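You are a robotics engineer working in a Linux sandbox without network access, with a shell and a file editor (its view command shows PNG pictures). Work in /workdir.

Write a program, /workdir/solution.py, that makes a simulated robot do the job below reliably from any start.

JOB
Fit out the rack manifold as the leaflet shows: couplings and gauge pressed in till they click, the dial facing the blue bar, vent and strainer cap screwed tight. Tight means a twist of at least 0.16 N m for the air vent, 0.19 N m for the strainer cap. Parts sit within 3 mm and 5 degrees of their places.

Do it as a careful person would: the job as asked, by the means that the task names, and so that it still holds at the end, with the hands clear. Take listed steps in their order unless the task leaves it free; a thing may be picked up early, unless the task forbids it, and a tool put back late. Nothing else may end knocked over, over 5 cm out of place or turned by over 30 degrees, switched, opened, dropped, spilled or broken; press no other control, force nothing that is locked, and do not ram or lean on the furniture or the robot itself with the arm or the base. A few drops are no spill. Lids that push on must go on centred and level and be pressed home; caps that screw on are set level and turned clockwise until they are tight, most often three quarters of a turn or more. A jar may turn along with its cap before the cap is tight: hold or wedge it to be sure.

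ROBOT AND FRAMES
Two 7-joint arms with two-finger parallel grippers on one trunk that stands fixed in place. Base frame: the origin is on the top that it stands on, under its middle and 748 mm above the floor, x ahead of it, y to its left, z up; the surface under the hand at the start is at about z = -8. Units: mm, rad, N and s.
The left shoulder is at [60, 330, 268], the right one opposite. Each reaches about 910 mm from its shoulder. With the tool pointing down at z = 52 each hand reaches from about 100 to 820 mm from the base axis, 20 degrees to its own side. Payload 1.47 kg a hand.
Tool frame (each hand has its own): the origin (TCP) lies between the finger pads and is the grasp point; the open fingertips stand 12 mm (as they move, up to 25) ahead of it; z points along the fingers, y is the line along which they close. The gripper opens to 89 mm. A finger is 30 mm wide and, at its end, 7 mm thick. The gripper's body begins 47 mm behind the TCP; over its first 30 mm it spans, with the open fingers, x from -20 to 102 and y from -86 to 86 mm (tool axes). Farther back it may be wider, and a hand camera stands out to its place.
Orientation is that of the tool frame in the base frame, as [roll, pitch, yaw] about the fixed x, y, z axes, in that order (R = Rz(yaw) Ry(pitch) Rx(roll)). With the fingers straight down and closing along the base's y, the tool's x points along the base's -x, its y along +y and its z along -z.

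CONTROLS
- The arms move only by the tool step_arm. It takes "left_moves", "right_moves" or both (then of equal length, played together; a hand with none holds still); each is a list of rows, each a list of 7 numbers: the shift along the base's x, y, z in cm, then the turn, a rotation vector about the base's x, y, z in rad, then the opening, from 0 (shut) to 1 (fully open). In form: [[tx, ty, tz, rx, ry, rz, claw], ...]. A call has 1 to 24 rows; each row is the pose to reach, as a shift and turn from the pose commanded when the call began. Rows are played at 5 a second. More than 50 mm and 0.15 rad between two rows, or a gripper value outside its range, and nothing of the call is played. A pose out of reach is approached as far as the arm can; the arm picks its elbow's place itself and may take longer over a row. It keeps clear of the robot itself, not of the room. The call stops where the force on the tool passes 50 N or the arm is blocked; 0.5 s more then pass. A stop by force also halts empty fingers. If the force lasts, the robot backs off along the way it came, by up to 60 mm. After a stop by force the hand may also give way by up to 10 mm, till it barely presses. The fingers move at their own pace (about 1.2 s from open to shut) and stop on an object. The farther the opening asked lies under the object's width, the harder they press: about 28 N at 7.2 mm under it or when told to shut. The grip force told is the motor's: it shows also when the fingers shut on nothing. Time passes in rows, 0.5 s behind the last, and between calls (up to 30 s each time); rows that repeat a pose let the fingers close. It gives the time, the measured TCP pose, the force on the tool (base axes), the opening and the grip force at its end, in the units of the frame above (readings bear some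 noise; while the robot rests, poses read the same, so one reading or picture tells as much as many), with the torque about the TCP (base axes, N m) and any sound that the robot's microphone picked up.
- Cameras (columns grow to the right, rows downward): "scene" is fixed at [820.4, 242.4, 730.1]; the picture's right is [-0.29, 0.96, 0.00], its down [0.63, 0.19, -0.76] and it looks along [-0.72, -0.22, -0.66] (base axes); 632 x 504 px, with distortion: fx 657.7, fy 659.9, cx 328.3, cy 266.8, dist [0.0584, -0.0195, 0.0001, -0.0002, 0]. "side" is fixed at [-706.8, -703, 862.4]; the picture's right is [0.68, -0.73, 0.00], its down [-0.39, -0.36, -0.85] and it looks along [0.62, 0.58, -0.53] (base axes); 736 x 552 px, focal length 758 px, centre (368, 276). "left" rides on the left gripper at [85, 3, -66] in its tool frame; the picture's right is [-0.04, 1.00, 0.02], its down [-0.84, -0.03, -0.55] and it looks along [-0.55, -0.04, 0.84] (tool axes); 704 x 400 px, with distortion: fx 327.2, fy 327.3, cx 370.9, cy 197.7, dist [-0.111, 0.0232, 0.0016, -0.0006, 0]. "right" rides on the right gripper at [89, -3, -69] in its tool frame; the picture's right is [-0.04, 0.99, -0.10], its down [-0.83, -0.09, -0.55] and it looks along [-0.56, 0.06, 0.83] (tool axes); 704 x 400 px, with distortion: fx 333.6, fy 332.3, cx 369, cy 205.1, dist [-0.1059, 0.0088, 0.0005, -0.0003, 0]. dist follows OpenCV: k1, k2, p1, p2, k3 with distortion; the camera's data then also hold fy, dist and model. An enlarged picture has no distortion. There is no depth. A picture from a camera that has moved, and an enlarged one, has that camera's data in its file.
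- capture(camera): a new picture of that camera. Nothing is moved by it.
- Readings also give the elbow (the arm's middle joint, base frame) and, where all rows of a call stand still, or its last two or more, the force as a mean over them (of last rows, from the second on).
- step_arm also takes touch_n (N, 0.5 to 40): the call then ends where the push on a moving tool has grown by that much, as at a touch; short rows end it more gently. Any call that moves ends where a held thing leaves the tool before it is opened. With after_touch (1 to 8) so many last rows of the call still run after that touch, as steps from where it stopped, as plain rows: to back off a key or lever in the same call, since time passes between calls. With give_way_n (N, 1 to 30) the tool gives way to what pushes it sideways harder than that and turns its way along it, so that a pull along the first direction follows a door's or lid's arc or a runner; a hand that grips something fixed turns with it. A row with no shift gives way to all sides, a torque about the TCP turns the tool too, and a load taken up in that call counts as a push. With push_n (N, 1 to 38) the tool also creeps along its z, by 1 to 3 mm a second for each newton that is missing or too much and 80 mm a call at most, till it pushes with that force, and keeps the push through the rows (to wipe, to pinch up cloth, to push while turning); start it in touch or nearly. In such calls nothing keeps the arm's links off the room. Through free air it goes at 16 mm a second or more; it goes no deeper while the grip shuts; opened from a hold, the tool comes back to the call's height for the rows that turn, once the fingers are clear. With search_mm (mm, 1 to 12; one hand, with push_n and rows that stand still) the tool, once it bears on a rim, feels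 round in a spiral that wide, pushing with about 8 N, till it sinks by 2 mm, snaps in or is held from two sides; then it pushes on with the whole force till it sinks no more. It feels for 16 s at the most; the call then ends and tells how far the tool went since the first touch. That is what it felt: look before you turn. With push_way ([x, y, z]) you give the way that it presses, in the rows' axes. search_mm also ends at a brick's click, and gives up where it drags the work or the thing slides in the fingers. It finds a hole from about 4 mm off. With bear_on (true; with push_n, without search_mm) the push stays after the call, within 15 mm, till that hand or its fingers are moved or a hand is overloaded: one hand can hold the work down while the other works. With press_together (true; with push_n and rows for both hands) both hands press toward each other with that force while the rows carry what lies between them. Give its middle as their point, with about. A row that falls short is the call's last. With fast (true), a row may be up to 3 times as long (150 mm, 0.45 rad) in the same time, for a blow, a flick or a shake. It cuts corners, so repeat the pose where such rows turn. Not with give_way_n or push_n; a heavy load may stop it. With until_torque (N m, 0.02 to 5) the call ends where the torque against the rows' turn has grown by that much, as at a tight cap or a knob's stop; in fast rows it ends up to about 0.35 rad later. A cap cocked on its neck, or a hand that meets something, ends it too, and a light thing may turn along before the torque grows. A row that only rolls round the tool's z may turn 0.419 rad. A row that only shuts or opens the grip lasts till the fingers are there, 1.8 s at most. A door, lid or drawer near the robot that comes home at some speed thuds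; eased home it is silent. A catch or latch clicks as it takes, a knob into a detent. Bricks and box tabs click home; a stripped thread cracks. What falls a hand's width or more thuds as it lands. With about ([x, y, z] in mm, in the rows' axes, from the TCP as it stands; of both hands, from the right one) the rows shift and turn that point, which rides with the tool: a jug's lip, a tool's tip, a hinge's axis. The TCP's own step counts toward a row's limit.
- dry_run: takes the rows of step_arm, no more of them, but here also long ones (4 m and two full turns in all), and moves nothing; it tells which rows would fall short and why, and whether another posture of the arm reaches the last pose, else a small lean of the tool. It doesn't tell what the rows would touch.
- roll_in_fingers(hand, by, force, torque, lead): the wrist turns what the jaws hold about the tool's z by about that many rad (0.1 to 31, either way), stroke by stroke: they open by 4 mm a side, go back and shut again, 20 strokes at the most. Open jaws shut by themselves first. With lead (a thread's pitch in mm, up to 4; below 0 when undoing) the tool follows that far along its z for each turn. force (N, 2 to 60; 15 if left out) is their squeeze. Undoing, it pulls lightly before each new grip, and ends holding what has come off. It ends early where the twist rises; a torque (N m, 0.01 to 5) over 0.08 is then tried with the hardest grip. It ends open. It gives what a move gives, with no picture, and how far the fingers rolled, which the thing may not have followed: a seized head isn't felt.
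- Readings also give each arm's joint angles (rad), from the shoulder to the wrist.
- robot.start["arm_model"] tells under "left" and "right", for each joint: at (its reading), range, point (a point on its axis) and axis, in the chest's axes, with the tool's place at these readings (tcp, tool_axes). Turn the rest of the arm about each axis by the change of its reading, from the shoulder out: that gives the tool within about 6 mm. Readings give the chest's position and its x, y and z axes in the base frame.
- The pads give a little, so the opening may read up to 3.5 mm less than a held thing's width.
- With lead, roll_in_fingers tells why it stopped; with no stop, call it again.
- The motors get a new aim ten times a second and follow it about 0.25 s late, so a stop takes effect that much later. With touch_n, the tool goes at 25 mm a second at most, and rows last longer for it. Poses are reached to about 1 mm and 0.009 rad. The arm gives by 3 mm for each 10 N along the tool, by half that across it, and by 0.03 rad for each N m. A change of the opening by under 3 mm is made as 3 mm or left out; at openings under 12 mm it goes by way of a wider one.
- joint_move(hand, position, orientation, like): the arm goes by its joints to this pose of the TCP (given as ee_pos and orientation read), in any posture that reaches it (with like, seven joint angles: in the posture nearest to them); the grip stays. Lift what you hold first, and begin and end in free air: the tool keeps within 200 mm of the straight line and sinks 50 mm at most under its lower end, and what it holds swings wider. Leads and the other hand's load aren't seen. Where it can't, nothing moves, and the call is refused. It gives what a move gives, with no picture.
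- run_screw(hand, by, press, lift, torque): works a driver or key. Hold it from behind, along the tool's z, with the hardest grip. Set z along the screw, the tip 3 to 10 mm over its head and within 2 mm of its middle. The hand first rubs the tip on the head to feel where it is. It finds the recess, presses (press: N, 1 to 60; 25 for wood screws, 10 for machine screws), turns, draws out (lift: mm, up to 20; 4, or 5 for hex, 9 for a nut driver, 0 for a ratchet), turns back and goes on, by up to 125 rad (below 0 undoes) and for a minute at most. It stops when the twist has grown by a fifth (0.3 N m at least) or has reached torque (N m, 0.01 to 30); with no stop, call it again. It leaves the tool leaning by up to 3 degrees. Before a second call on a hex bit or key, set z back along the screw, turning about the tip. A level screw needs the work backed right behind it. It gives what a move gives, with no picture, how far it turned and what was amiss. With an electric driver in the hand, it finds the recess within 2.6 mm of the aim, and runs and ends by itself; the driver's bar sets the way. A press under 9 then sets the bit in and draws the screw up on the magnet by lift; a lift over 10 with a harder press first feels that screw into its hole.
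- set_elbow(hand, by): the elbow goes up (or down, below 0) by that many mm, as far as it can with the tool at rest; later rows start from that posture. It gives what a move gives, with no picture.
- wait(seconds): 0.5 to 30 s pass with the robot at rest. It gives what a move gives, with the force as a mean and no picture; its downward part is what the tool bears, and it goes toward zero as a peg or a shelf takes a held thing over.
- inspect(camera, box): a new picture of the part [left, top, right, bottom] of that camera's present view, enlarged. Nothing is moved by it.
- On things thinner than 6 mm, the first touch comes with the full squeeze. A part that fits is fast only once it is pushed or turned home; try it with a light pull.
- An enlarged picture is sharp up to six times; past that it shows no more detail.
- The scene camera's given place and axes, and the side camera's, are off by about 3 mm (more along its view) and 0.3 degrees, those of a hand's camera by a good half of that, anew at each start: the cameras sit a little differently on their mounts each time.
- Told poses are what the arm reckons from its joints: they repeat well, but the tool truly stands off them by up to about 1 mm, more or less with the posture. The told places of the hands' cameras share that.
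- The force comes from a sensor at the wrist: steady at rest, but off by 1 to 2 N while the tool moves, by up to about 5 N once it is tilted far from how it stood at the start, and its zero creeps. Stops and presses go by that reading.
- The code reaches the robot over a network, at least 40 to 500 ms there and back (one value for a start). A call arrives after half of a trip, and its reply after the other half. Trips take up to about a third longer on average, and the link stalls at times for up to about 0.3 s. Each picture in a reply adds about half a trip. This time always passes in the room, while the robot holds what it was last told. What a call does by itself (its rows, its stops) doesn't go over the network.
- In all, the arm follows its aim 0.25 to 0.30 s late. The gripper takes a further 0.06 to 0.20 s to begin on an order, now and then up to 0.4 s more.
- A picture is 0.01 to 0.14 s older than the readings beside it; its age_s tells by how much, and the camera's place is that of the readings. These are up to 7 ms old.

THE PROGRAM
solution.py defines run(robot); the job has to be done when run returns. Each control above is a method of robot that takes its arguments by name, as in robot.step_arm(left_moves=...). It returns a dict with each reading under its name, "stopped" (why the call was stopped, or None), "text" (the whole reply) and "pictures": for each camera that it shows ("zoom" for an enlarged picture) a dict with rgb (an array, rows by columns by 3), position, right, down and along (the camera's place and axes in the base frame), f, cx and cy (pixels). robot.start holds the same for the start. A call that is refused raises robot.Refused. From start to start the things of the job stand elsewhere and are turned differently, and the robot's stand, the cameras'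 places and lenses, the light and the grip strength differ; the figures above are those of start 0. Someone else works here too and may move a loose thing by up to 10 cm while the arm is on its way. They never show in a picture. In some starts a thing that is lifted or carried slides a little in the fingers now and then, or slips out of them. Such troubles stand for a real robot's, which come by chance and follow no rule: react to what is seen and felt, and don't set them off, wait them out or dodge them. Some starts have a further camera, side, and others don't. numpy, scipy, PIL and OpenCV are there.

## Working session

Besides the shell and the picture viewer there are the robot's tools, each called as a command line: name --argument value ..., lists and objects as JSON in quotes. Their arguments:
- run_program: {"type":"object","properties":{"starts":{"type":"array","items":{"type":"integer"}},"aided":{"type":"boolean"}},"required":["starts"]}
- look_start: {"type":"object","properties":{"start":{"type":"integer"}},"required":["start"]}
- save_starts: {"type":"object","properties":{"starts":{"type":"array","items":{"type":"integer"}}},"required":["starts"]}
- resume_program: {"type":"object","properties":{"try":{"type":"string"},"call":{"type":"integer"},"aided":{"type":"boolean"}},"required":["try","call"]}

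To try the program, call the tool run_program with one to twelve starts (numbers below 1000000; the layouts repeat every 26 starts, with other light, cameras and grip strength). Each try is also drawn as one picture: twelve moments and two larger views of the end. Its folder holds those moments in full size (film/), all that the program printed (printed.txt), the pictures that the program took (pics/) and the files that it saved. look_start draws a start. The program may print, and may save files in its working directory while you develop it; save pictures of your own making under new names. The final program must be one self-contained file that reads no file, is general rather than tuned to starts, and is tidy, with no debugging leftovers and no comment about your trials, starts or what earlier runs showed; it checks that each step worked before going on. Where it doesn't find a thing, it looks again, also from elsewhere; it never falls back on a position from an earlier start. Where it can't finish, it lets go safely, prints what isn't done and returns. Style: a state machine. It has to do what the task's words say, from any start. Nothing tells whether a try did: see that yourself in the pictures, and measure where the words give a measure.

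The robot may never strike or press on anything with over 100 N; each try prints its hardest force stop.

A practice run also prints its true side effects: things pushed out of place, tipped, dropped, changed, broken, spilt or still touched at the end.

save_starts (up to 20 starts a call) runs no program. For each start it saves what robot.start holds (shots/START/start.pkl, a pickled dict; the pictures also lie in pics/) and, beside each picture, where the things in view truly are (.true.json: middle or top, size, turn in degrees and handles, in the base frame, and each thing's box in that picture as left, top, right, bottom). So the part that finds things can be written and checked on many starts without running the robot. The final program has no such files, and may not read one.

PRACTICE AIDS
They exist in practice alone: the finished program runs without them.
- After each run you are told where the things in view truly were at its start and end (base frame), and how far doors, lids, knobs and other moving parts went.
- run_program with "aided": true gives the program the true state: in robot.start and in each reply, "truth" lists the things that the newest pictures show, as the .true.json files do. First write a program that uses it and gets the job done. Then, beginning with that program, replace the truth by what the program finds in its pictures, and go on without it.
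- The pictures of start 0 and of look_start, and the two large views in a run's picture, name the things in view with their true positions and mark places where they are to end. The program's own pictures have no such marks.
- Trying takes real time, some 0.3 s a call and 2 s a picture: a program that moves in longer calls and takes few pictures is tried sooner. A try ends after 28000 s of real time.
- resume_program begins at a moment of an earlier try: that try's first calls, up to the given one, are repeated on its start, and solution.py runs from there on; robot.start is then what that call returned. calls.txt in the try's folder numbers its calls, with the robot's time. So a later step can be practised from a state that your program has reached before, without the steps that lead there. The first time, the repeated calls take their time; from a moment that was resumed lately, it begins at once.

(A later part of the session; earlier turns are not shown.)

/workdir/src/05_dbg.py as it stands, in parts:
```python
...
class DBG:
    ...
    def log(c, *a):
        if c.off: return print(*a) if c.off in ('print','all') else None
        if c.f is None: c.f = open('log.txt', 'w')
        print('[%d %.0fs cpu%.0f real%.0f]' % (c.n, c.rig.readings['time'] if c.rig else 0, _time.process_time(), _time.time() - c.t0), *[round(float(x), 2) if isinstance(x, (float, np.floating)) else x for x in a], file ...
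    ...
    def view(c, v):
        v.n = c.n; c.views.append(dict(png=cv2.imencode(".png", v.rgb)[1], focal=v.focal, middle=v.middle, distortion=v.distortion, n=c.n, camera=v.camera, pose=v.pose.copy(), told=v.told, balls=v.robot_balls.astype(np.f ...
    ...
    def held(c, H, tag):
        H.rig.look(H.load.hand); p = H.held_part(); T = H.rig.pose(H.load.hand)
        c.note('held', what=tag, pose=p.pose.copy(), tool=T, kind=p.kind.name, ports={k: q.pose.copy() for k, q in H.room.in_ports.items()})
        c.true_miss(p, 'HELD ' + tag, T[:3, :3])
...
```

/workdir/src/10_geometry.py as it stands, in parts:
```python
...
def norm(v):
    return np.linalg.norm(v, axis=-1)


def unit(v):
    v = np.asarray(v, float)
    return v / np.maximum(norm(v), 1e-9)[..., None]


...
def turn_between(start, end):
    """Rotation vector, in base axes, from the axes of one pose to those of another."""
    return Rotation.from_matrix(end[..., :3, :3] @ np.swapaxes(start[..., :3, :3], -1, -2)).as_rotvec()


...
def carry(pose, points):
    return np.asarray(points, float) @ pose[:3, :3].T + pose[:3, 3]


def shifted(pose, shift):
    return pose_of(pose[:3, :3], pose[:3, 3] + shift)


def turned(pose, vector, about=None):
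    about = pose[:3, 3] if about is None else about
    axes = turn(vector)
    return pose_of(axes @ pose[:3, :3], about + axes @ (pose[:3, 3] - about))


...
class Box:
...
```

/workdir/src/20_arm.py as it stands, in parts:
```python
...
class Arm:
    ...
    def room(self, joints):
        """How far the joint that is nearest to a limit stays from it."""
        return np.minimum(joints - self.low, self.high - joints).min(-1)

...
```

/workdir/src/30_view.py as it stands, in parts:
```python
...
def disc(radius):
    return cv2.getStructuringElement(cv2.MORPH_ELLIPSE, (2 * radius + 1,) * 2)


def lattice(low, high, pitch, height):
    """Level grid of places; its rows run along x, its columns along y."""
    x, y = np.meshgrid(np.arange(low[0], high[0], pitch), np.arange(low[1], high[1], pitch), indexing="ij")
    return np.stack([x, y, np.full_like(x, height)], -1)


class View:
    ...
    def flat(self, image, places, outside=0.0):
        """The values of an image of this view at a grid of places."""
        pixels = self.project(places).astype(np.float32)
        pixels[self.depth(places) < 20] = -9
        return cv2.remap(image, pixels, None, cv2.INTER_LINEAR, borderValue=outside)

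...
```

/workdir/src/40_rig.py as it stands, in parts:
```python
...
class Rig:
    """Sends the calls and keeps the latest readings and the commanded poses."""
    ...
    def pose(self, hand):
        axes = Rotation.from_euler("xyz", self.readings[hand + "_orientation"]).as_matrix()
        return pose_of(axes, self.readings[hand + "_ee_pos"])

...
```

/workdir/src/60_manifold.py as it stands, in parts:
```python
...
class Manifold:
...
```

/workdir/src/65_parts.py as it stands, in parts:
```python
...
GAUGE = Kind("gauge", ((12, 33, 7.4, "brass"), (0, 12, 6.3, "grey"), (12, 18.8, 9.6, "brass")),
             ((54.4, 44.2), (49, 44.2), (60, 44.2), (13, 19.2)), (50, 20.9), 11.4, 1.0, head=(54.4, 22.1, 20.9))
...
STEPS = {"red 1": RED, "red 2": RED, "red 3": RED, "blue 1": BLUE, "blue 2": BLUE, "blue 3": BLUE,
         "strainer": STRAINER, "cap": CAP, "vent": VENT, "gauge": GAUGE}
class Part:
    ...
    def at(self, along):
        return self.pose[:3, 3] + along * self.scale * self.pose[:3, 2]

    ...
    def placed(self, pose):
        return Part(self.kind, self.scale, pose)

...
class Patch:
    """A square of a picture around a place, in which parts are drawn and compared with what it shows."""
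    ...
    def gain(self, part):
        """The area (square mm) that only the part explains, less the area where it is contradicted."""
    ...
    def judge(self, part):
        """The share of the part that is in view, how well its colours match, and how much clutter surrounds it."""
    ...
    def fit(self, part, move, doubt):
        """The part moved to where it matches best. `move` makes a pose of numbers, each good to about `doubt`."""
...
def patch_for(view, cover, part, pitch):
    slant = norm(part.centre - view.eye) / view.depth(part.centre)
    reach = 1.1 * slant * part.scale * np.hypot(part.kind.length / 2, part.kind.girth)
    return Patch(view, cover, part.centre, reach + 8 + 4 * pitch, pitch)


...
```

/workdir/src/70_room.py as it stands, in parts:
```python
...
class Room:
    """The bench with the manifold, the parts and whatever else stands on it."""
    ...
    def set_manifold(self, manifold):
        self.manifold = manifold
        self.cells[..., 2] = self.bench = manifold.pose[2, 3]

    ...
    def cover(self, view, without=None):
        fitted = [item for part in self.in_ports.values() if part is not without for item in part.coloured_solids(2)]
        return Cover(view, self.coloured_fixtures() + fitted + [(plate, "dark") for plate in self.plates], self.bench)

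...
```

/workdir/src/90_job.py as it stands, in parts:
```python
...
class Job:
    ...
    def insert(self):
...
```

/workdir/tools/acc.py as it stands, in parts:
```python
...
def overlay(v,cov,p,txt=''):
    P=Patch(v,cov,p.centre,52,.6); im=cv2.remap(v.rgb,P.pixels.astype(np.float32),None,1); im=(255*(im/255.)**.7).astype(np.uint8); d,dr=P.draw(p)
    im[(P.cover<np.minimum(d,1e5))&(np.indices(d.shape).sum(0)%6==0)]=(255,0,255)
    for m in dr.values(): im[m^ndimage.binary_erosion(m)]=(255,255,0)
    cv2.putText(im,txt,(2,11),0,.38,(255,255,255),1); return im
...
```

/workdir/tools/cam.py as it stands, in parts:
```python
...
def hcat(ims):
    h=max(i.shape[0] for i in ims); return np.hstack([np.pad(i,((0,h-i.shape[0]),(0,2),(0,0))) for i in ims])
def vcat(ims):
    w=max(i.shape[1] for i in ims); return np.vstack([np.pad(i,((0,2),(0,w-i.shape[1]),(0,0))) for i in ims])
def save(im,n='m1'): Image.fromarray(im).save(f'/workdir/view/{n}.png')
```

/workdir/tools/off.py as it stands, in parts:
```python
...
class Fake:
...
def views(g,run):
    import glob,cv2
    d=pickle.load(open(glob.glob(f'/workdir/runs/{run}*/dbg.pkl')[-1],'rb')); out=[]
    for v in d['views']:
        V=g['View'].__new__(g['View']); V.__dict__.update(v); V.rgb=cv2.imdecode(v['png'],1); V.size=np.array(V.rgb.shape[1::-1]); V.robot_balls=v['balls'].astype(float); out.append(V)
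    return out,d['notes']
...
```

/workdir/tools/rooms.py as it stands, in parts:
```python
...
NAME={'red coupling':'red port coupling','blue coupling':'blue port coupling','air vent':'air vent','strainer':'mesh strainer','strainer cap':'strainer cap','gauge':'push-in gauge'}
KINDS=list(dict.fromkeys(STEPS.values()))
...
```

View /workdir/view/m1.png

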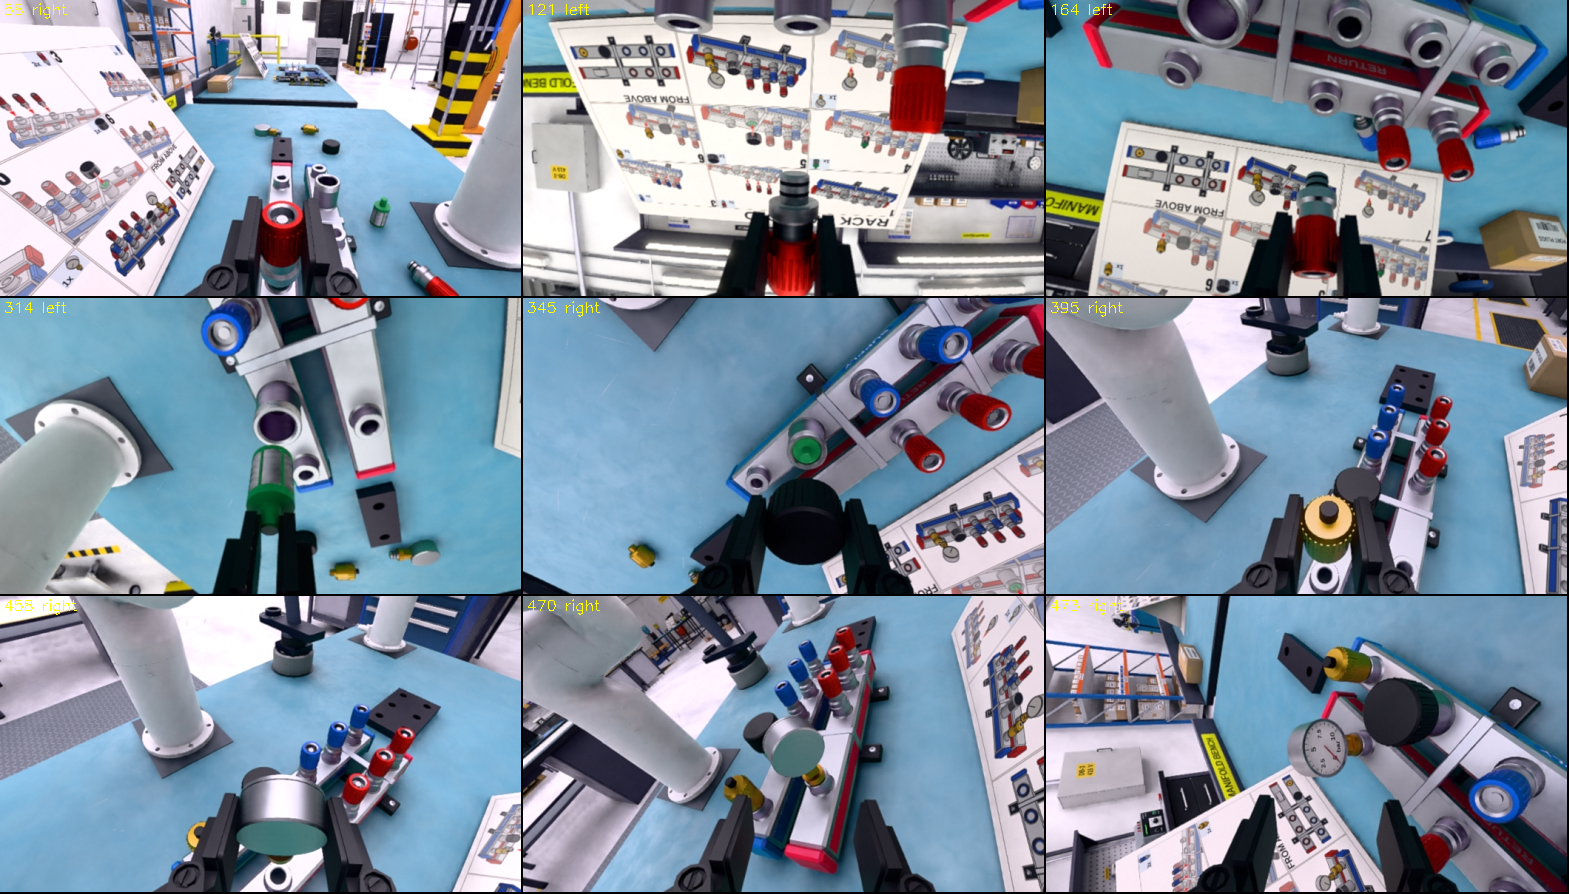

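```bash
cd /workdir && cat >> src/65_parts.py <<'EOF'


def fit_in_hand(view, cover, part, tool):
    """A held part fitted to a picture, as it may have slid or pivoted between the pads; and how well it matches."""
    def slide(held, numbers):
        pivot = carry(tool, [0, 0, 15])
        return shifted(turned(held.pose, numbers[2] * tool[:3, 1], pivot), tool[:3, :3] @ [numbers[0], 0, numbers[1]])

    patch = Patch(view, cover, part.centre, 65, 1.5)
    part = max((part.placed(slide(part, [x, z, 0])) for x in (0, -5, 5, -10, 10) for z in (0, 5, 10)),
               key=lambda guess: patch.gain(guess) - 4 * norm(guess.centre - part.centre))
    for pitch in (1.2, 0.6, 0.5):
        patch = patch_for(view, cover, part, pitch)
        part = patch.fit(part, slide, np.array([3, 3, 0.05]))
    return part, patch.judge(part)[1]


def dial_marks(view, gauge):
    """The share of the gauge's face toward a camera that is taken up by fine dark marks."""
    place, radius, thickness = gauge.kind.head
    side = np.sign((view.eye - gauge.at(place)) @ gauge.pose[:3, 0])
    grid = lattice([-radius, -radius], [radius, radius], 0.3, side * thickness / 2)
    face = view.flat(view.grey, gauge.at(place) + gauge.scale * grid[..., ::-1] @ gauge.pose[:3, :3].T)
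    face = np.log(cv2.GaussianBlur(face, (0, 0), 0.8) + 10)
    marks = cv2.morphologyEx(face, cv2.MORPH_BLACKHAT, disc(5)) > 0.2
    return marks[norm(grid[..., :2]) < 0.75 * radius].mean()
EOF
cat > tools/held.py <<'EOF'
import sys; sys.path.insert(0,'/workdir/tools')
from acc import *
ims=[]
for run in sys.argv[1:]:
    vs,no=views(g,run); r=[n for n in no if n['tag']=='check'][0]; M=Manifold(*r['numbers']); room=Room(Rig(Fake(2))); room.set_manifold(M); V={v.n:v for v in vs}
    for b in r['leaflet']: B=Box.__new__(Box); B.__dict__.update(b); room.leaflet.append(B)
    for v in vs: v.bench_tones=r['tones'][v.camera]
    for n in no:
        if n['tag']=='dial': print('dial',dial_marks(V[n['n']],Part(GAUGE,M.scale,n['pose'])))
        if n['tag']!='held': continue
        v=V[n['n']]; K=[k for k in KINDS if k.name==n['kind']][0]; p=Part(K,M.scale,n['pose']); T=n['tool']; room.in_ports={k:Part(STEPS[k],M.scale,q) for k,q in n['ports'].items()}
        cov=room.cover(v); f,m=fit_in_hand(v,cov,p,T); ts=[t for t in v.truth if t['name']==NAME[K.name]]
        t=min(ts,key=lambda t:norm(t['centre']-p.centre)) if ts else None; s=unit(p.centre-v.eye); B=np.array([s,np.cross(T[:3,1],s)]).T
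        print(n['n'],n['what'][:5],K.name[:8],'fit(depth,across)',((f.centre-p.centre)@B).round(1),'rot %.1f match %.2f'%(np.degrees(turn_between(p.pose,f.pose)@T[:3,1]),m),'true',t and ((t['centre']-p.centre)@B).round(1),t and t['tilt'])
        ims.append(overlay(v,cov,f,str(n['n'])))
save(vcat([hcat(ims[i:i+9]) for i in range(0,min(len(ims),36),9)]))
EOF
rm -f view/*; python3 tools/held.py 029
```

```text
53 taken red coup fit(depth,across) [ 2.4 -0.8] rot 0.2 match 0.74 true [ 1.1 -1.3] 90
58 above red coup fit(depth,across) [12.7  0.1] rot -4.1 match 0.64 true [ 1.4 -0.1] 0
61 over red coup fit(depth,across) [ 8.9 -1.1] rot -7.0 match 0.75 true [0.8 0.4] 0
116 taken red coup fit(depth,across) [12.8 -0.4] rot -1.8 match 0.86 true [-0.6  0.7] 90
121 above red coup fit(depth,across) [40.2 -5.7] rot -27.4 match 0.92 true [-0.5  1.4] 0
124 over red coup fit(depth,across) [46.  -7.4] rot -23.1 match 0.94 true [-1.   0.5] 0
159 taken red coup fit(depth,across) [45.6  5.7] rot 24.2 match 0.98 true [0.2 1.3] 90
164 above red coup fit(depth,across) [-11.8   5.7] rot 42.7 match 0.78 true [-1.   1.3] 2
167 over red coup fit(depth,across) [89.7  6.6] rot 23.4 match 0.95 true [0.4 1.6] 1
199 taken blue cou fit(depth,across) [ 7.2 -0.9] rot -3.8 match 0.97 true [-1.1  0.7] 90
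203 above blue cou fit(depth,across) [28.9 -3. ] rot -18.3 match 0.90 true [-1.3  1.1] 0
206 over blue cou fit(depth,across) [20.  -1.1] rot -7.9 match 0.90 true [-0.7  1.6] 0
235 taken blue cou fit(depth,across) [ 6.8 -0.2] rot -1.6 match 0.88 true [ 1.4 -0.5] 90
241 above blue cou fit(depth,across) [ 8.2 -0.3] rot -1.0 match 0.89 true [ 2.2 -0.1] 0
244 over blue cou fit(depth,across) [ 7.3 -0.7] rot -2.4 match 0.89 true [ 1.  -0.5] 0
276 taken blue cou fit(depth,across) [ 6.6 -0.9] rot -2.4 match 0.88 true [ 0.9 -0.8] 90
280 above blue cou fit(depth,across) [ 6.2 -1.6] rot -1.7 match 0.85 true [ 0.6 -1.2] 1
283 over blue cou fit(depth,across) [ 6.9 -1.1] rot -1.3 match 0.86 true [ 0.5 -1.1] 1
311 taken strainer fit(depth,across) [0.5 1.4] rot -5.0 match 0.79 true [0.6 0.9] 1
314 above strainer fit(depth,across) [-0.5  2.2] rot 1.5 match 0.91 true [0.4 0.4] 1
317 over strainer fit(depth,across) [-1.9  3.2] rot 6.2 match 0.93 true [0.5 1.2] 1
339 taken strainer fit(depth,across) [ 8.5 -0.1] rot 5.1 match 0.99 true [ 1.6 -0. ] 0
345 above strainer fit(depth,across) [10.6  0.3] rot 0.0 match 0.99 true [1.1 0.6] 0
348 over strainer fit(depth,across) [ 7.8 -0.3] rot 2.1 match 1.00 true [1.  0.7] 0
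390 taken air vent fit(depth,across) [-28.1   1.8] rot 4.6 match 0.40 true [-2.3  0.2] 90
395 above air vent fit(depth,across) [19.1  4.1] rot 8.5 match 0.81 true [-1.9 -0.4] 0
398 over air vent fit(depth,across) [15.9  1.3] rot -0.3 match 0.84 true [-1.3  0.5] 0
454 taken gauge fit(depth,across) [37.8 -5.8] rot -1.9 match 1.18 true [ 1.4 -0.8] 90
458 above gauge fit(depth,across) [ 4.6 -0. ] rot -4.5 match 1.18 true [ 1.7 -1. ] 0
461 over gauge fit(depth,across) [20.3 -2.6] rot -5.1 match 1.19 true [ 2.1 -1. ] 0
dial 0.0
dial 0.12998122261631545
```

View /workdir/view/m1.png

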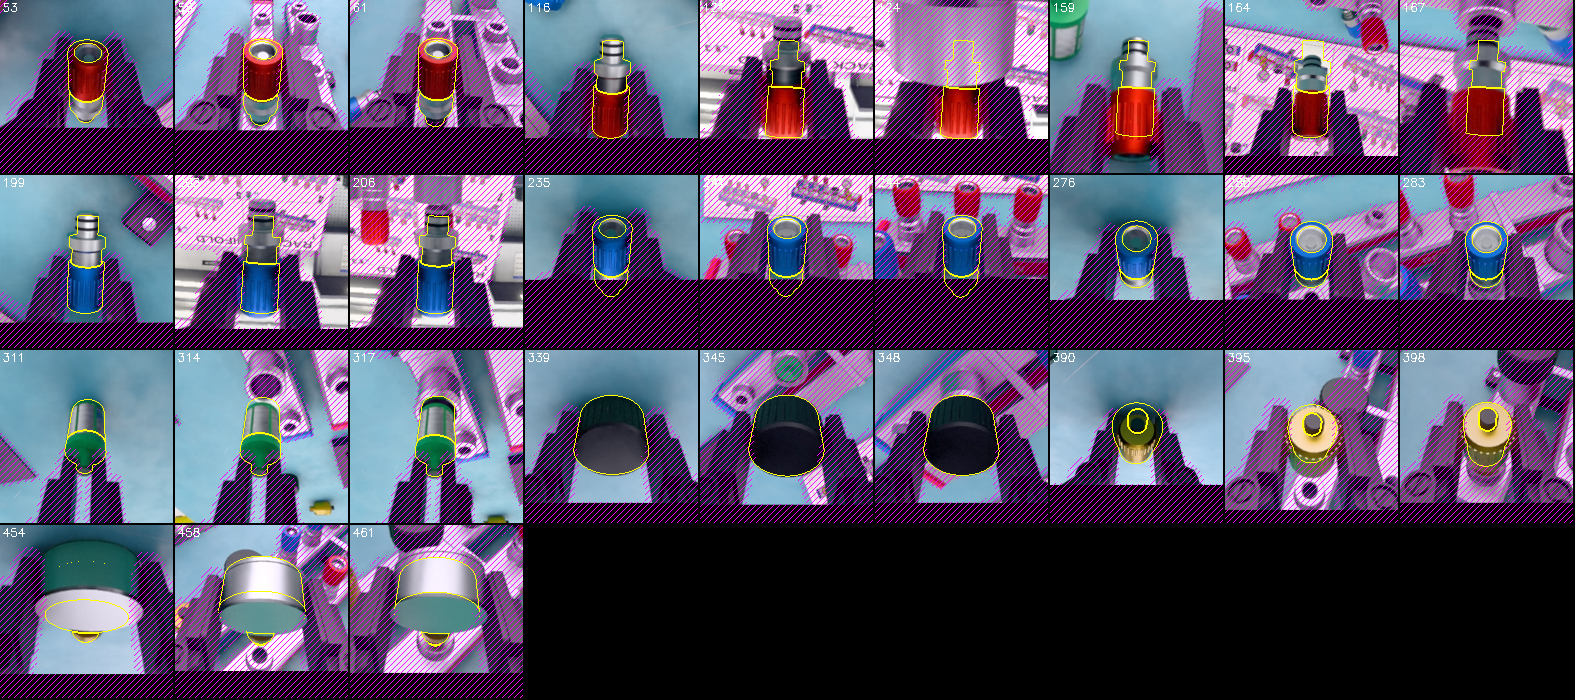

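```bash
cd /workdir && wc -l src/*.py && cat src/00_head.py src/05_dbg.py src/10_geometry.py src/20_arm.py
```

```text
    10 src/00_head.py
    55 src/05_dbg.py
   155 src/10_geometry.py
   166 src/20_arm.py
   151 src/30_view.py
   175 src/40_rig.py
   210 src/50_plan.py
   163 src/60_manifold.py
   274 src/65_parts.py
   147 src/70_room.py
   223 src/75_grips.py
   106 src/80_survey.py
   204 src/85_hands.py
   194 src/90_job.py
  2233 total
from dataclasses import dataclass
from functools import cached_property

import cv2
import numpy as np
from scipy import ndimage
from scipy.optimize import least_squares
from scipy.sparse.csgraph import dijkstra
from scipy.spatial.transform import Rotation

import pickle as _pickle, time as _time
np.set_printoptions(suppress=True, linewidth=200, precision=2)
class DBG:
    views = []; notes = []; t0 = _time.time(); rig = None; n = 0; f = None; truth = {}; off = False
    @classmethod
    def log(c, *a):
        if c.off: return print(*a) if c.off in ('print','all') else None
        if c.f is None: c.f = open('log.txt', 'w')
        print('[%d %.0fs cpu%.0f real%.0f]' % (c.n, c.rig.readings['time'] if c.rig else 0, _time.process_time(), _time.time() - c.t0), *[round(float(x), 2) if isinstance(x, (float, np.floating)) else x for x in a], file=c.f, flush=True)
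    @classmethod
    def call(c, rig, control, args, r):
        c.rig = rig; c.n += 1
        if 'truth' in r: c.truth = r['truth']
        if control in ('capture', 'inspect'): return
        h = args.get('hand') or ('left' if 'left_moves' in args else 'right')
        ex = {k: v for k, v in r.items() if not k.startswith(('stopped', 'text', 'time', 'truth', 'pictures', 'chest', 'arm_model', 'left_', 'right_')) and 'joints allow' not in k}
        op = {k: v for k, v in args.items() if k not in ('hand', 'left_moves', 'right_moves', 'position', 'orientation', 'like')}
        if control == 'dry_run': return c.log('  . dry', ex)
        c.log('  .', control[:5], h[0], op or '', r[h + '_ee_pos'], 'F', r[h + '_force'], 'T', r[h + '_ft_torque'], 'w', r[h + '_width'], r[h + '_gripper_force'], 'q', np.round(r[h + '_joint angles'], 2), (r['stopped'] or '')[:130], ex or '')
    @classmethod
    def view(c, v):
        v.n = c.n; c.views.append(dict(png=cv2.imencode(".png", v.rgb)[1], focal=v.focal, middle=v.middle, distortion=v.distortion, n=c.n, camera=v.camera, pose=v.pose.copy(), told=v.told, balls=v.robot_balls.astype(np.float32), truth=c.truth))
    @classmethod
    def note(c, tag, **k): c.notes.append(dict(tag=tag, n=c.n, **k))
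    @classmethod
    def dump(c): _pickle.dump(dict(views=c.views, notes=c.notes), open('dbg.pkl', 'wb'))


    NAME = {'red coupling': 'red port coupling', 'blue coupling': 'blue port coupling', 'air vent': 'air vent', 'strainer': 'mesh strainer', 'strainer cap': 'strainer cap', 'gauge': 'push-in gauge'}
    @classmethod
    def true_miss(c, part, tag='TRUE', axes=None):
        ts = [t for t in (c.truth or []) if t['name'] == c.NAME[part.kind.name]]
        if not ts: return c.log(tag, part.kind.name, 'not in truth')
        t = min(ts, key=lambda t: np.linalg.norm(t['centre'] - part.centre)); d = t['centre'] - part.centre
        c.log(tag, part.kind.name, 'true-model', d.round(1), '' if axes is None else (d @ axes).round(1), 'tilt', t['tilt'], 'yaw', t['yaw'], 'model yaw %.0f' % np.degrees(np.arctan2(part.pose[1, 0], part.pose[0, 0])), 'foot/top', (np.array(t['foot_top_z']) - [part.at(0)[2], part.at(part.kind.length)[2]]).round(1))
    @classmethod
    def held(c, H, tag):
        H.rig.look(H.load.hand); p = H.held_part(); T = H.rig.pose(H.load.hand)
        c.note('held', what=tag, pose=p.pose.copy(), tool=T, kind=p.kind.name, ports={k: q.pose.copy() for k, q in H.room.in_ports.items()})
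        c.true_miss(p, 'HELD ' + tag, T[:3, :3])
    @classmethod
    def checkpoint(c, job):
        K = list(dict.fromkeys(STEPS.values())); r = job.room
        c.note('check', time=job.rig.readings['time'], numbers=r.manifold.numbers, bare=np.packbits(r.bare), leaflet=[b.__dict__ for b in r.leaflet], loose=[(K.index(p.kind), p.pose) for p in r.loose], ports={k: p.pose for k, p in r.in_ports.items()}, done=set(job.done), corr=dict(job.rig.corrections), tones=dict(job.rig.bench_tones), aim=dict(job.rig.aim), jaws=dict(job.rig.jaws))
    resume = None; skip = ()
    @classmethod
    def main(c, job):
        if c.resume:
            d = c.resume; K = list(dict.fromkeys(STEPS.values())); r = job.room; r.set_manifold(Manifold(*d['numbers'])); r.bare = np.unpackbits(d['bare'])[:r.bare.size].reshape(r.bare.shape) > 0
            for b in d['leaflet']: B = Box.__new__(Box); B.__dict__.update(b); r.leaflet.append(B)
            r.loose = [Part(K[k], r.manifold.scale, p) for k, p in d['loose']]; r.in_ports = {k: Part(STEPS[k], r.manifold.scale, p) for k, p in d['ports'].items()}; r.map_unknown()
            job.done = d['done']; job.rig.corrections.update(d['corr']); job.rig.bench_tones.update(d['tones']); job.rig.aim = d['aim']; job.rig.jaws = d['jaws']; job.survey = job.choose
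        job.done |= set(c.skip)
        try: job.run()
        finally: c.dump()
# ----------------------------------------------------------------------------
# Geometry
# ----------------------------------------------------------------------------
EX, EY, UP = np.eye(3)


def norm(v):
    return np.linalg.norm(v, axis=-1)


def unit(v):
    v = np.asarray(v, float)
    return v / np.maximum(norm(v), 1e-9)[..., None]


def level(angle):
    """The level unit vector that has this heading."""
    return np.array([np.cos(angle), np.sin(angle), 0.0])


def heading(v):
    return float(np.arctan2(v[1], v[0]))


def wrap(angle):
    return (angle + np.pi) % (2 * np.pi) - np.pi


def around(count):
    return np.arange(count) * 2 * np.pi / count


def angle_between(a, b):
    return float(np.arccos(np.clip(unit(a) @ unit(b), -1, 1)))


def turn(vector):
    return Rotation.from_rotvec(vector).as_matrix()


def turn_between(start, end):
    """Rotation vector, in base axes, from the axes of one pose to those of another."""
    return Rotation.from_matrix(end[..., :3, :3] @ np.swapaxes(start[..., :3, :3], -1, -2)).as_rotvec()


def axes_from(z, x):
    """Right-handed axes with the given z and with x as near as may be to the given x."""
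    z = unit(z)
    y = np.cross(z, x)
    if norm(y) < 1e-6:
        y = np.cross(z, np.roll(z, 1) * [1, -1, 1])
    y = unit(y)
    return np.stack([np.cross(y, z), y, z], 1)


def pose_of(axes, place):
    pose = np.eye(4)
    pose[:3, :3], pose[:3, 3] = axes, place
    return pose


def inverse(pose):
    return pose_of(pose[:3, :3].T, -pose[:3, :3].T @ pose[:3, 3])


def carry(pose, points):
    return np.asarray(points, float) @ pose[:3, :3].T + pose[:3, 3]


def shifted(pose, shift):
    return pose_of(pose[:3, :3], pose[:3, 3] + shift)


def turned(pose, vector, about=None):
    about = pose[:3, 3] if about is None else about
    axes = turn(vector)
    return pose_of(axes @ pose[:3, :3], about + axes @ (pose[:3, 3] - about))


def corner_distance(side, end):
    return np.hypot(np.maximum(side, 0), np.maximum(end, 0)) + np.minimum(np.maximum(side, end), 0)


def first_hit(enter, leave):
    return np.where((enter < leave) & (enter > 0), enter, np.inf)


class Box:
    def __init__(self, pose, low, high):
        low, high = np.array(low, float), np.array(high, float)
        self.centre, self.axes, self.half = carry(pose, (low + high) / 2), pose[:3, :3], (high - low) / 2
        self.extent = np.abs(self.axes) @ self.half

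    def distance(self, points):
        out = np.abs((points - self.centre) @ self.axes) - self.half
        return norm(np.maximum(out, 0)) + np.minimum(out.max(-1), 0)

    def hit(self, eye, rays):
        ways = rays @ self.axes + 1e-9
        middle, half = (self.centre - eye) @ self.axes / ways, self.half / np.abs(ways)
        return first_hit((middle - half).max(-1), (middle + half).min(-1))


class Drum:
    def __init__(self, start, end, radius):
        start, end = np.array(start, float), np.array(end, float)
        self.centre, self.axis = (start + end) / 2, unit(end - start)
        self.half, self.radius = norm(end - start) / 2, radius
        self.extent = np.abs(self.axis) * self.half + radius * np.sqrt(np.maximum(1 - self.axis ** 2, 0))

    def distance(self, points):
        offset = points - self.centre
        along = offset @ self.axis
        side = np.sqrt(np.maximum((offset ** 2).sum(-1) - along ** 2, 0)) - self.radius
        return corner_distance(side, np.abs(along) - self.half)

    def hit(self, eye, rays):
        offset = self.centre - eye
        along, ways = offset @ self.axis, rays @ self.axis + 1e-9
        across = np.maximum((rays ** 2).sum(-1) - ways ** 2, 1e-9)
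        nearest = (rays @ offset - along * ways) / across
        chord = np.sqrt(np.maximum(nearest ** 2 - (offset @ offset - along ** 2 - self.radius ** 2) / across, 0))
        middle, half = along / ways, self.half / np.abs(ways)
        return first_hit(np.maximum(nearest - chord, middle - half), np.minimum(nearest + chord, middle + half))


class Heap:
    """Whatever stands, up to a height, on the marked cells of a level grid."""

    def __init__(self, marked, corner, pitch, top):
        self.corner, self.pitch, self.top = corner, pitch, top
        self.field = pitch * (ndimage.distance_transform_edt(~marked) - ndimage.distance_transform_edt(marked) - 1)
        self.centre, self.extent = np.zeros(3), np.array([np.inf, np.inf, top])

    def distance(self, points):
        side = sample(self.field, (points - self.corner)[..., 1::-1] / self.pitch)
        return corner_distance(side, points[..., 2] - self.top)


def clearance(solids, centres, radii, enough=40.0):
    """Least gap between each set of balls (one set a row) and the solids, capped at `enough`."""
    points = centres.reshape(-1, 3)
    radius = np.broadcast_to(radii, centres.shape[:-1]).reshape(-1)
    gap = np.full(len(points), enough)
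    columns = np.ascontiguousarray(points.T, np.float32)
    reach = (radius + enough).astype(np.float32)
    for solid in solids:
        near = np.flatnonzero(np.abs(columns[1] - solid.centre[1]) < reach + solid.extent[1])
        for k in (0, 2):
            near = near[np.abs(columns[k, near] - solid.centre[k]) < reach[near] + solid.extent[k]]
        if len(near):
            gap[near] = np.minimum(gap[near], solid.distance(points[near]) - radius[near])
    return gap.reshape(centres.shape[:-1]).min(-1)


# ----------------------------------------------------------------------------
# The robot's body: shape and kinematics
# ----------------------------------------------------------------------------
HANDS = ("left", "right")
FULL_OPENING = 88.7
PAD_HALF_WIDTH = 16.0
JOINT_MARGIN = 0.09
JOINT_STIFFNESS = np.array([1500, 1150, 750, 780, 800, 700, 800.0])  # N m per rad


def other(hand):
    return HANDS[hand == "left"]


def tip_reach(opening):
    """How far the fingertips stand ahead of the TCP at this opening."""
    return float(np.interp(opening, [0, 15, 30, 45, 60, 75, 89], [24.2, 24.8, 24.6, 23.4, 21.0, 17.2, 12.0]))


def finger_balls(opening):
    """Balls (x, y, z, radius; tool frame) that cover both fingers and their links."""
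    tip, face = tip_reach(opening), opening / 2
    balls = [(x, face + 3.2, tip - z, 3.3) for x in (-13, -6.5, 0, 6.5, 13) for z in (3.1, 9)]
    balls += [(x, face + 3.2, tip - z, 3.5) for x in (-13, 0, 13) for z in (16, 23, 30, 37)]
    balls += [(x, face + 8.5, tip - z, 4.3) for x in (-4, 4) for z in (12, 20, 28, 36)]
    balls += [(x, face + 9.5, tip - 46, 8.5) for x in (-7, 7)]
    balls += [(0, face + 26, tip - 61, 11), (0, face + 43 - opening / 8, tip - 69 - opening / 8, 11)]
    balls = np.array(balls)
    return np.vstack([balls, balls * [1, -1, 1, 1]])


def palm_balls(mount):
    """Balls that cover the gripper's body and the camera on its mount (tool frame)."""
    camera = mount[:3, 3] - 15 * mount[:3, 2]
    balls = [(x, y, -61, 15) for x in (-11, 11) for y in (-36, -12, 12, 36)]
    balls += [(0, y, -85, 31) for y in (-24, 0, 24)] + [(0, y, -115, 37) for y in (-16, 16)]
    balls += [(0, 0, -147, 46), (0, 0, -180, 42), (0, 42, -172, 16), (-42, 0, -94, 23), (-42, 0, -116, 23)]
    balls += [(*camera, 21), (*((camera + [37, 0, -125]) / 2), 14)]
    return np.array(balls)


def stand_solids(arms):
    """The post between the arms, and the column under each arm."""
    solids = [Drum([0, 0, -30], [0, 0, 45], 53), Drum([0, 0, 0], [0, 0, 90], 40),
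              Box(np.eye(4), [-118, -30, 78], [72, 30, 110]), Drum([0, 0, 100], [-210, 0, 920], 27)]
    for arm in arms:
        foot = arm.shoulder * [1, 1, 0]
        solids += [Drum(foot - 30 * UP, foot + 12 * UP, 64), Drum(foot, arm.shoulder, 50)]
    return solids


def foot_plates(arms):
    return [Box(pose_of(np.eye(3), arm.shoulder * [1, 1, 0]), [-93, -67, -30], [82, 67, 1]) for arm in arms]


class Arm:
    """Kinematics of one arm, for many postures at a time."""

    def __init__(self, model, chest):
        self.at = np.array(model["at"])
        self.low, self.high = np.array(model["range"]).T
        self.points = carry(chest, model["point"])
        self.axes = unit(model["axis"]) @ chest[:3, :3].T
        tool_axes = Rotation.from_matrix(np.array(model["tool_axes"]).T).as_matrix()
        self.tool = chest @ pose_of(tool_axes, model["tcp"])
        self.cross = np.array([np.cross(axis, np.eye(3)).T for axis in self.axes])
        self.shoulder = self.points[0]
        self.sense = np.sign(self.axes[0, 2])

    def chain(self, joints):
        """Points and axes of the joints, and the tool's pose, for each row of joint angles."""
        count = len(joints)
        sine, versine = np.sin(joints - self.at), 1 - np.cos(joints - self.at)
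        axes = np.broadcast_to(np.eye(3), (count, 3, 3))
        place, last = np.broadcast_to(self.points[0], (count, 3)), self.points[0]
        points, directions = np.empty((count, 7, 3)), np.empty((count, 7, 3))
        for k, cross in enumerate(self.cross):
            place, last = place + axes @ (self.points[k] - last), self.points[k]
            points[:, k], directions[:, k] = place, axes @ self.axes[k]
            axes = axes @ (np.eye(3) + sine[:, k, None, None] * cross + versine[:, k, None, None] * (cross @ cross))
        tool = np.tile(np.eye(4), (count, 1, 1))
        tool[:, :3, :3], tool[:, :3, 3] = axes @ self.tool[:3, :3], place + axes @ (self.tool[:3, 3] - last)
        return points, directions, tool

    def link_balls(self, points, directions):
        """Centres and radii of balls that cover the links from the shoulder to the flange."""
        shoulder, upper, elbow, wrist, flange = (points[:, k] for k in (0, 2, 3, 4, 6))
        at_shoulder, at_elbow, forearm, at_wrist, tool = (self.sense * directions[:, k] for k in (1, 3, 4, 5, 6))
        rise = unit(upper - shoulder)
        balls = [(shoulder + aside * at_shoulder + along * rise, radius) for aside, along, radius in (
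            (0, 0, 56), (68, 0, 56), (72, 52, 52), (68, 105, 56), (0, 105, 54), (0, 160, 50), (0, 220, 52))]
        balls += [(elbow + 8 * at_elbow, 56), (elbow - 58 * at_elbow, 56)]
        balls += [(wrist - aside * at_elbow - back * forearm, radius) for aside, back, radius in (
            (58, 270, 56), (0, 255, 50), (0, 200, 47), (0, 150, 47))]
        balls += [(wrist - aside * at_wrist - back * forearm, radius) for aside, back, radius in (
            (42, 105, 44), (58, 55, 40), (50, 0, 48), (-5, 0, 48))]
        balls += [(flange - 100 * tool, 48), (flange - 55 * tool, 43)]
        return np.stack([centre for centre, _ in balls], 1), np.array([radius for _, radius in balls], float)

    def solve(self, poses, joints, rounds=8):
        """Joint angles that reach the poses by least movement from `joints`, and which of them do."""
        joints = np.array(joints, float)
        open_rows = np.arange(len(joints))
        for count in range(rounds + 1):
            points, directions, tool = self.chain(joints[open_rows])
            goal = poses[open_rows]
            error = np.hstack([(goal[:, :3, 3] - tool[:, :3, 3]) / 300, turn_between(tool, goal)])
            busy = norm(error) > 1.5e-3
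            open_rows = open_rows[busy]
            if count == rounds or not len(open_rows):
                break
            sweep = np.cross(directions[busy], tool[busy, None, :3, 3] - points[busy]) / 300
            effect = np.concatenate([sweep, directions[busy]], 2)
            gram = np.swapaxes(effect, 1, 2) @ effect + 2e-3 * np.eye(6)
            step = (effect @ np.linalg.solve(gram, error[busy, :, None]))[..., 0]
            joints[open_rows] += step / np.maximum(np.abs(step).max(1, keepdims=True) / 0.5, 1)
        reached = np.ones(len(joints), bool)
        reached[open_rows] = False
        return joints, reached

    def postures(self, poses):
        """Postures of several kinds that reach the poses: (index of the pose, joint angles)."""
        offset = poses[:, :3, 3] - 240 * poses[:, :3, 2] - self.shoulder
        kinds = [(swing, roll, 1.2) for swing in (0, -0.9, 0.9) for roll in (0, -1.7, 1.7)]
        kinds += [(side * swing, side * roll, bend) for side in (-1, 1)
                  for swing, roll, bend in ((1.7, -1.2, 1.2), (0.9, 2.6, -0.7), (1.5, 2.0, -0.9), (0.5, 0, -0.5))]
        index = np.repeat(np.flatnonzero(norm(offset) < 720), len(kinds))
        if not len(index):
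            return index, np.empty((0, 7))
        swing, roll, bend = np.tile(kinds, (len(index) // len(kinds), 1)).T
        span = norm(offset[index])
        seeds = np.zeros((len(index), 7))
        seeds[:, 0] = self.sense * np.arctan2(offset[index, 1], offset[index, 0]) + swing
        seeds[:, 1] = np.interp(span, [150, 400, 650], [-1.0, 0.1, 1.0])
        seeds[:, 2], seeds[:, 4], seeds[:, 5] = -0.8 * swing, roll, bend
        seeds[:, 3] = np.interp(span, [150, 400, 650], [2.7, 1.9, 0.8])
        tool = self.chain(seeds)[2]
        wanted = poses[index, :3, 0]
        seeds[:, 6] = self.sense * np.arctan2((wanted * tool[:, :3, 1]).sum(1), (wanted * tool[:, :3, 0]).sum(1))
        joints, reached = self.solve(poses[index], seeds, 20)
        middle = (self.low + self.high) / 2
        joints = middle + wrap(joints - middle)
        good = reached & (self.room(joints) > JOINT_MARGIN)
        return index[good], joints[good]

    def room(self, joints):
        """How far the joint that is nearest to a limit stays from it."""
        return np.minimum(joints - self.low, self.high - joints).min(-1)

    def strain(self, joints):
        """A cost for postures that are near a limit, near a singular pose or much twisted."""
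        near_limit = np.maximum(0.55 - np.minimum(joints - self.low, self.high - joints), 0).sum(-1)
        singular = np.maximum(0.45 - np.abs(joints[..., 5]), 0) + np.maximum(0.9 - joints[..., 3], 0)
        return 3 * near_limit + 3 * singular + 0.25 * joints[..., 2] ** 2 + 0.06 * joints[..., 4] ** 2

    def compliance(self, joints):
        """The shift (mm) and turn (rad) of the tool for each N and N m that acts on it."""
        points, directions, tool = (item[0] for item in self.chain(joints[None]))
        effect = np.hstack([np.cross(directions, tool[:3, 3] - points) / 1000, directions]).T
        give = effect / JOINT_STIFFNESS @ effect.T
        give[:3] *= 1000
        give[:3, :3] += 0.13 * (np.eye(3) + np.outer(tool[:3, 2], tool[:3, 2]))
        give[3:, 3:] += 0.03 * np.eye(3)
        return give
```

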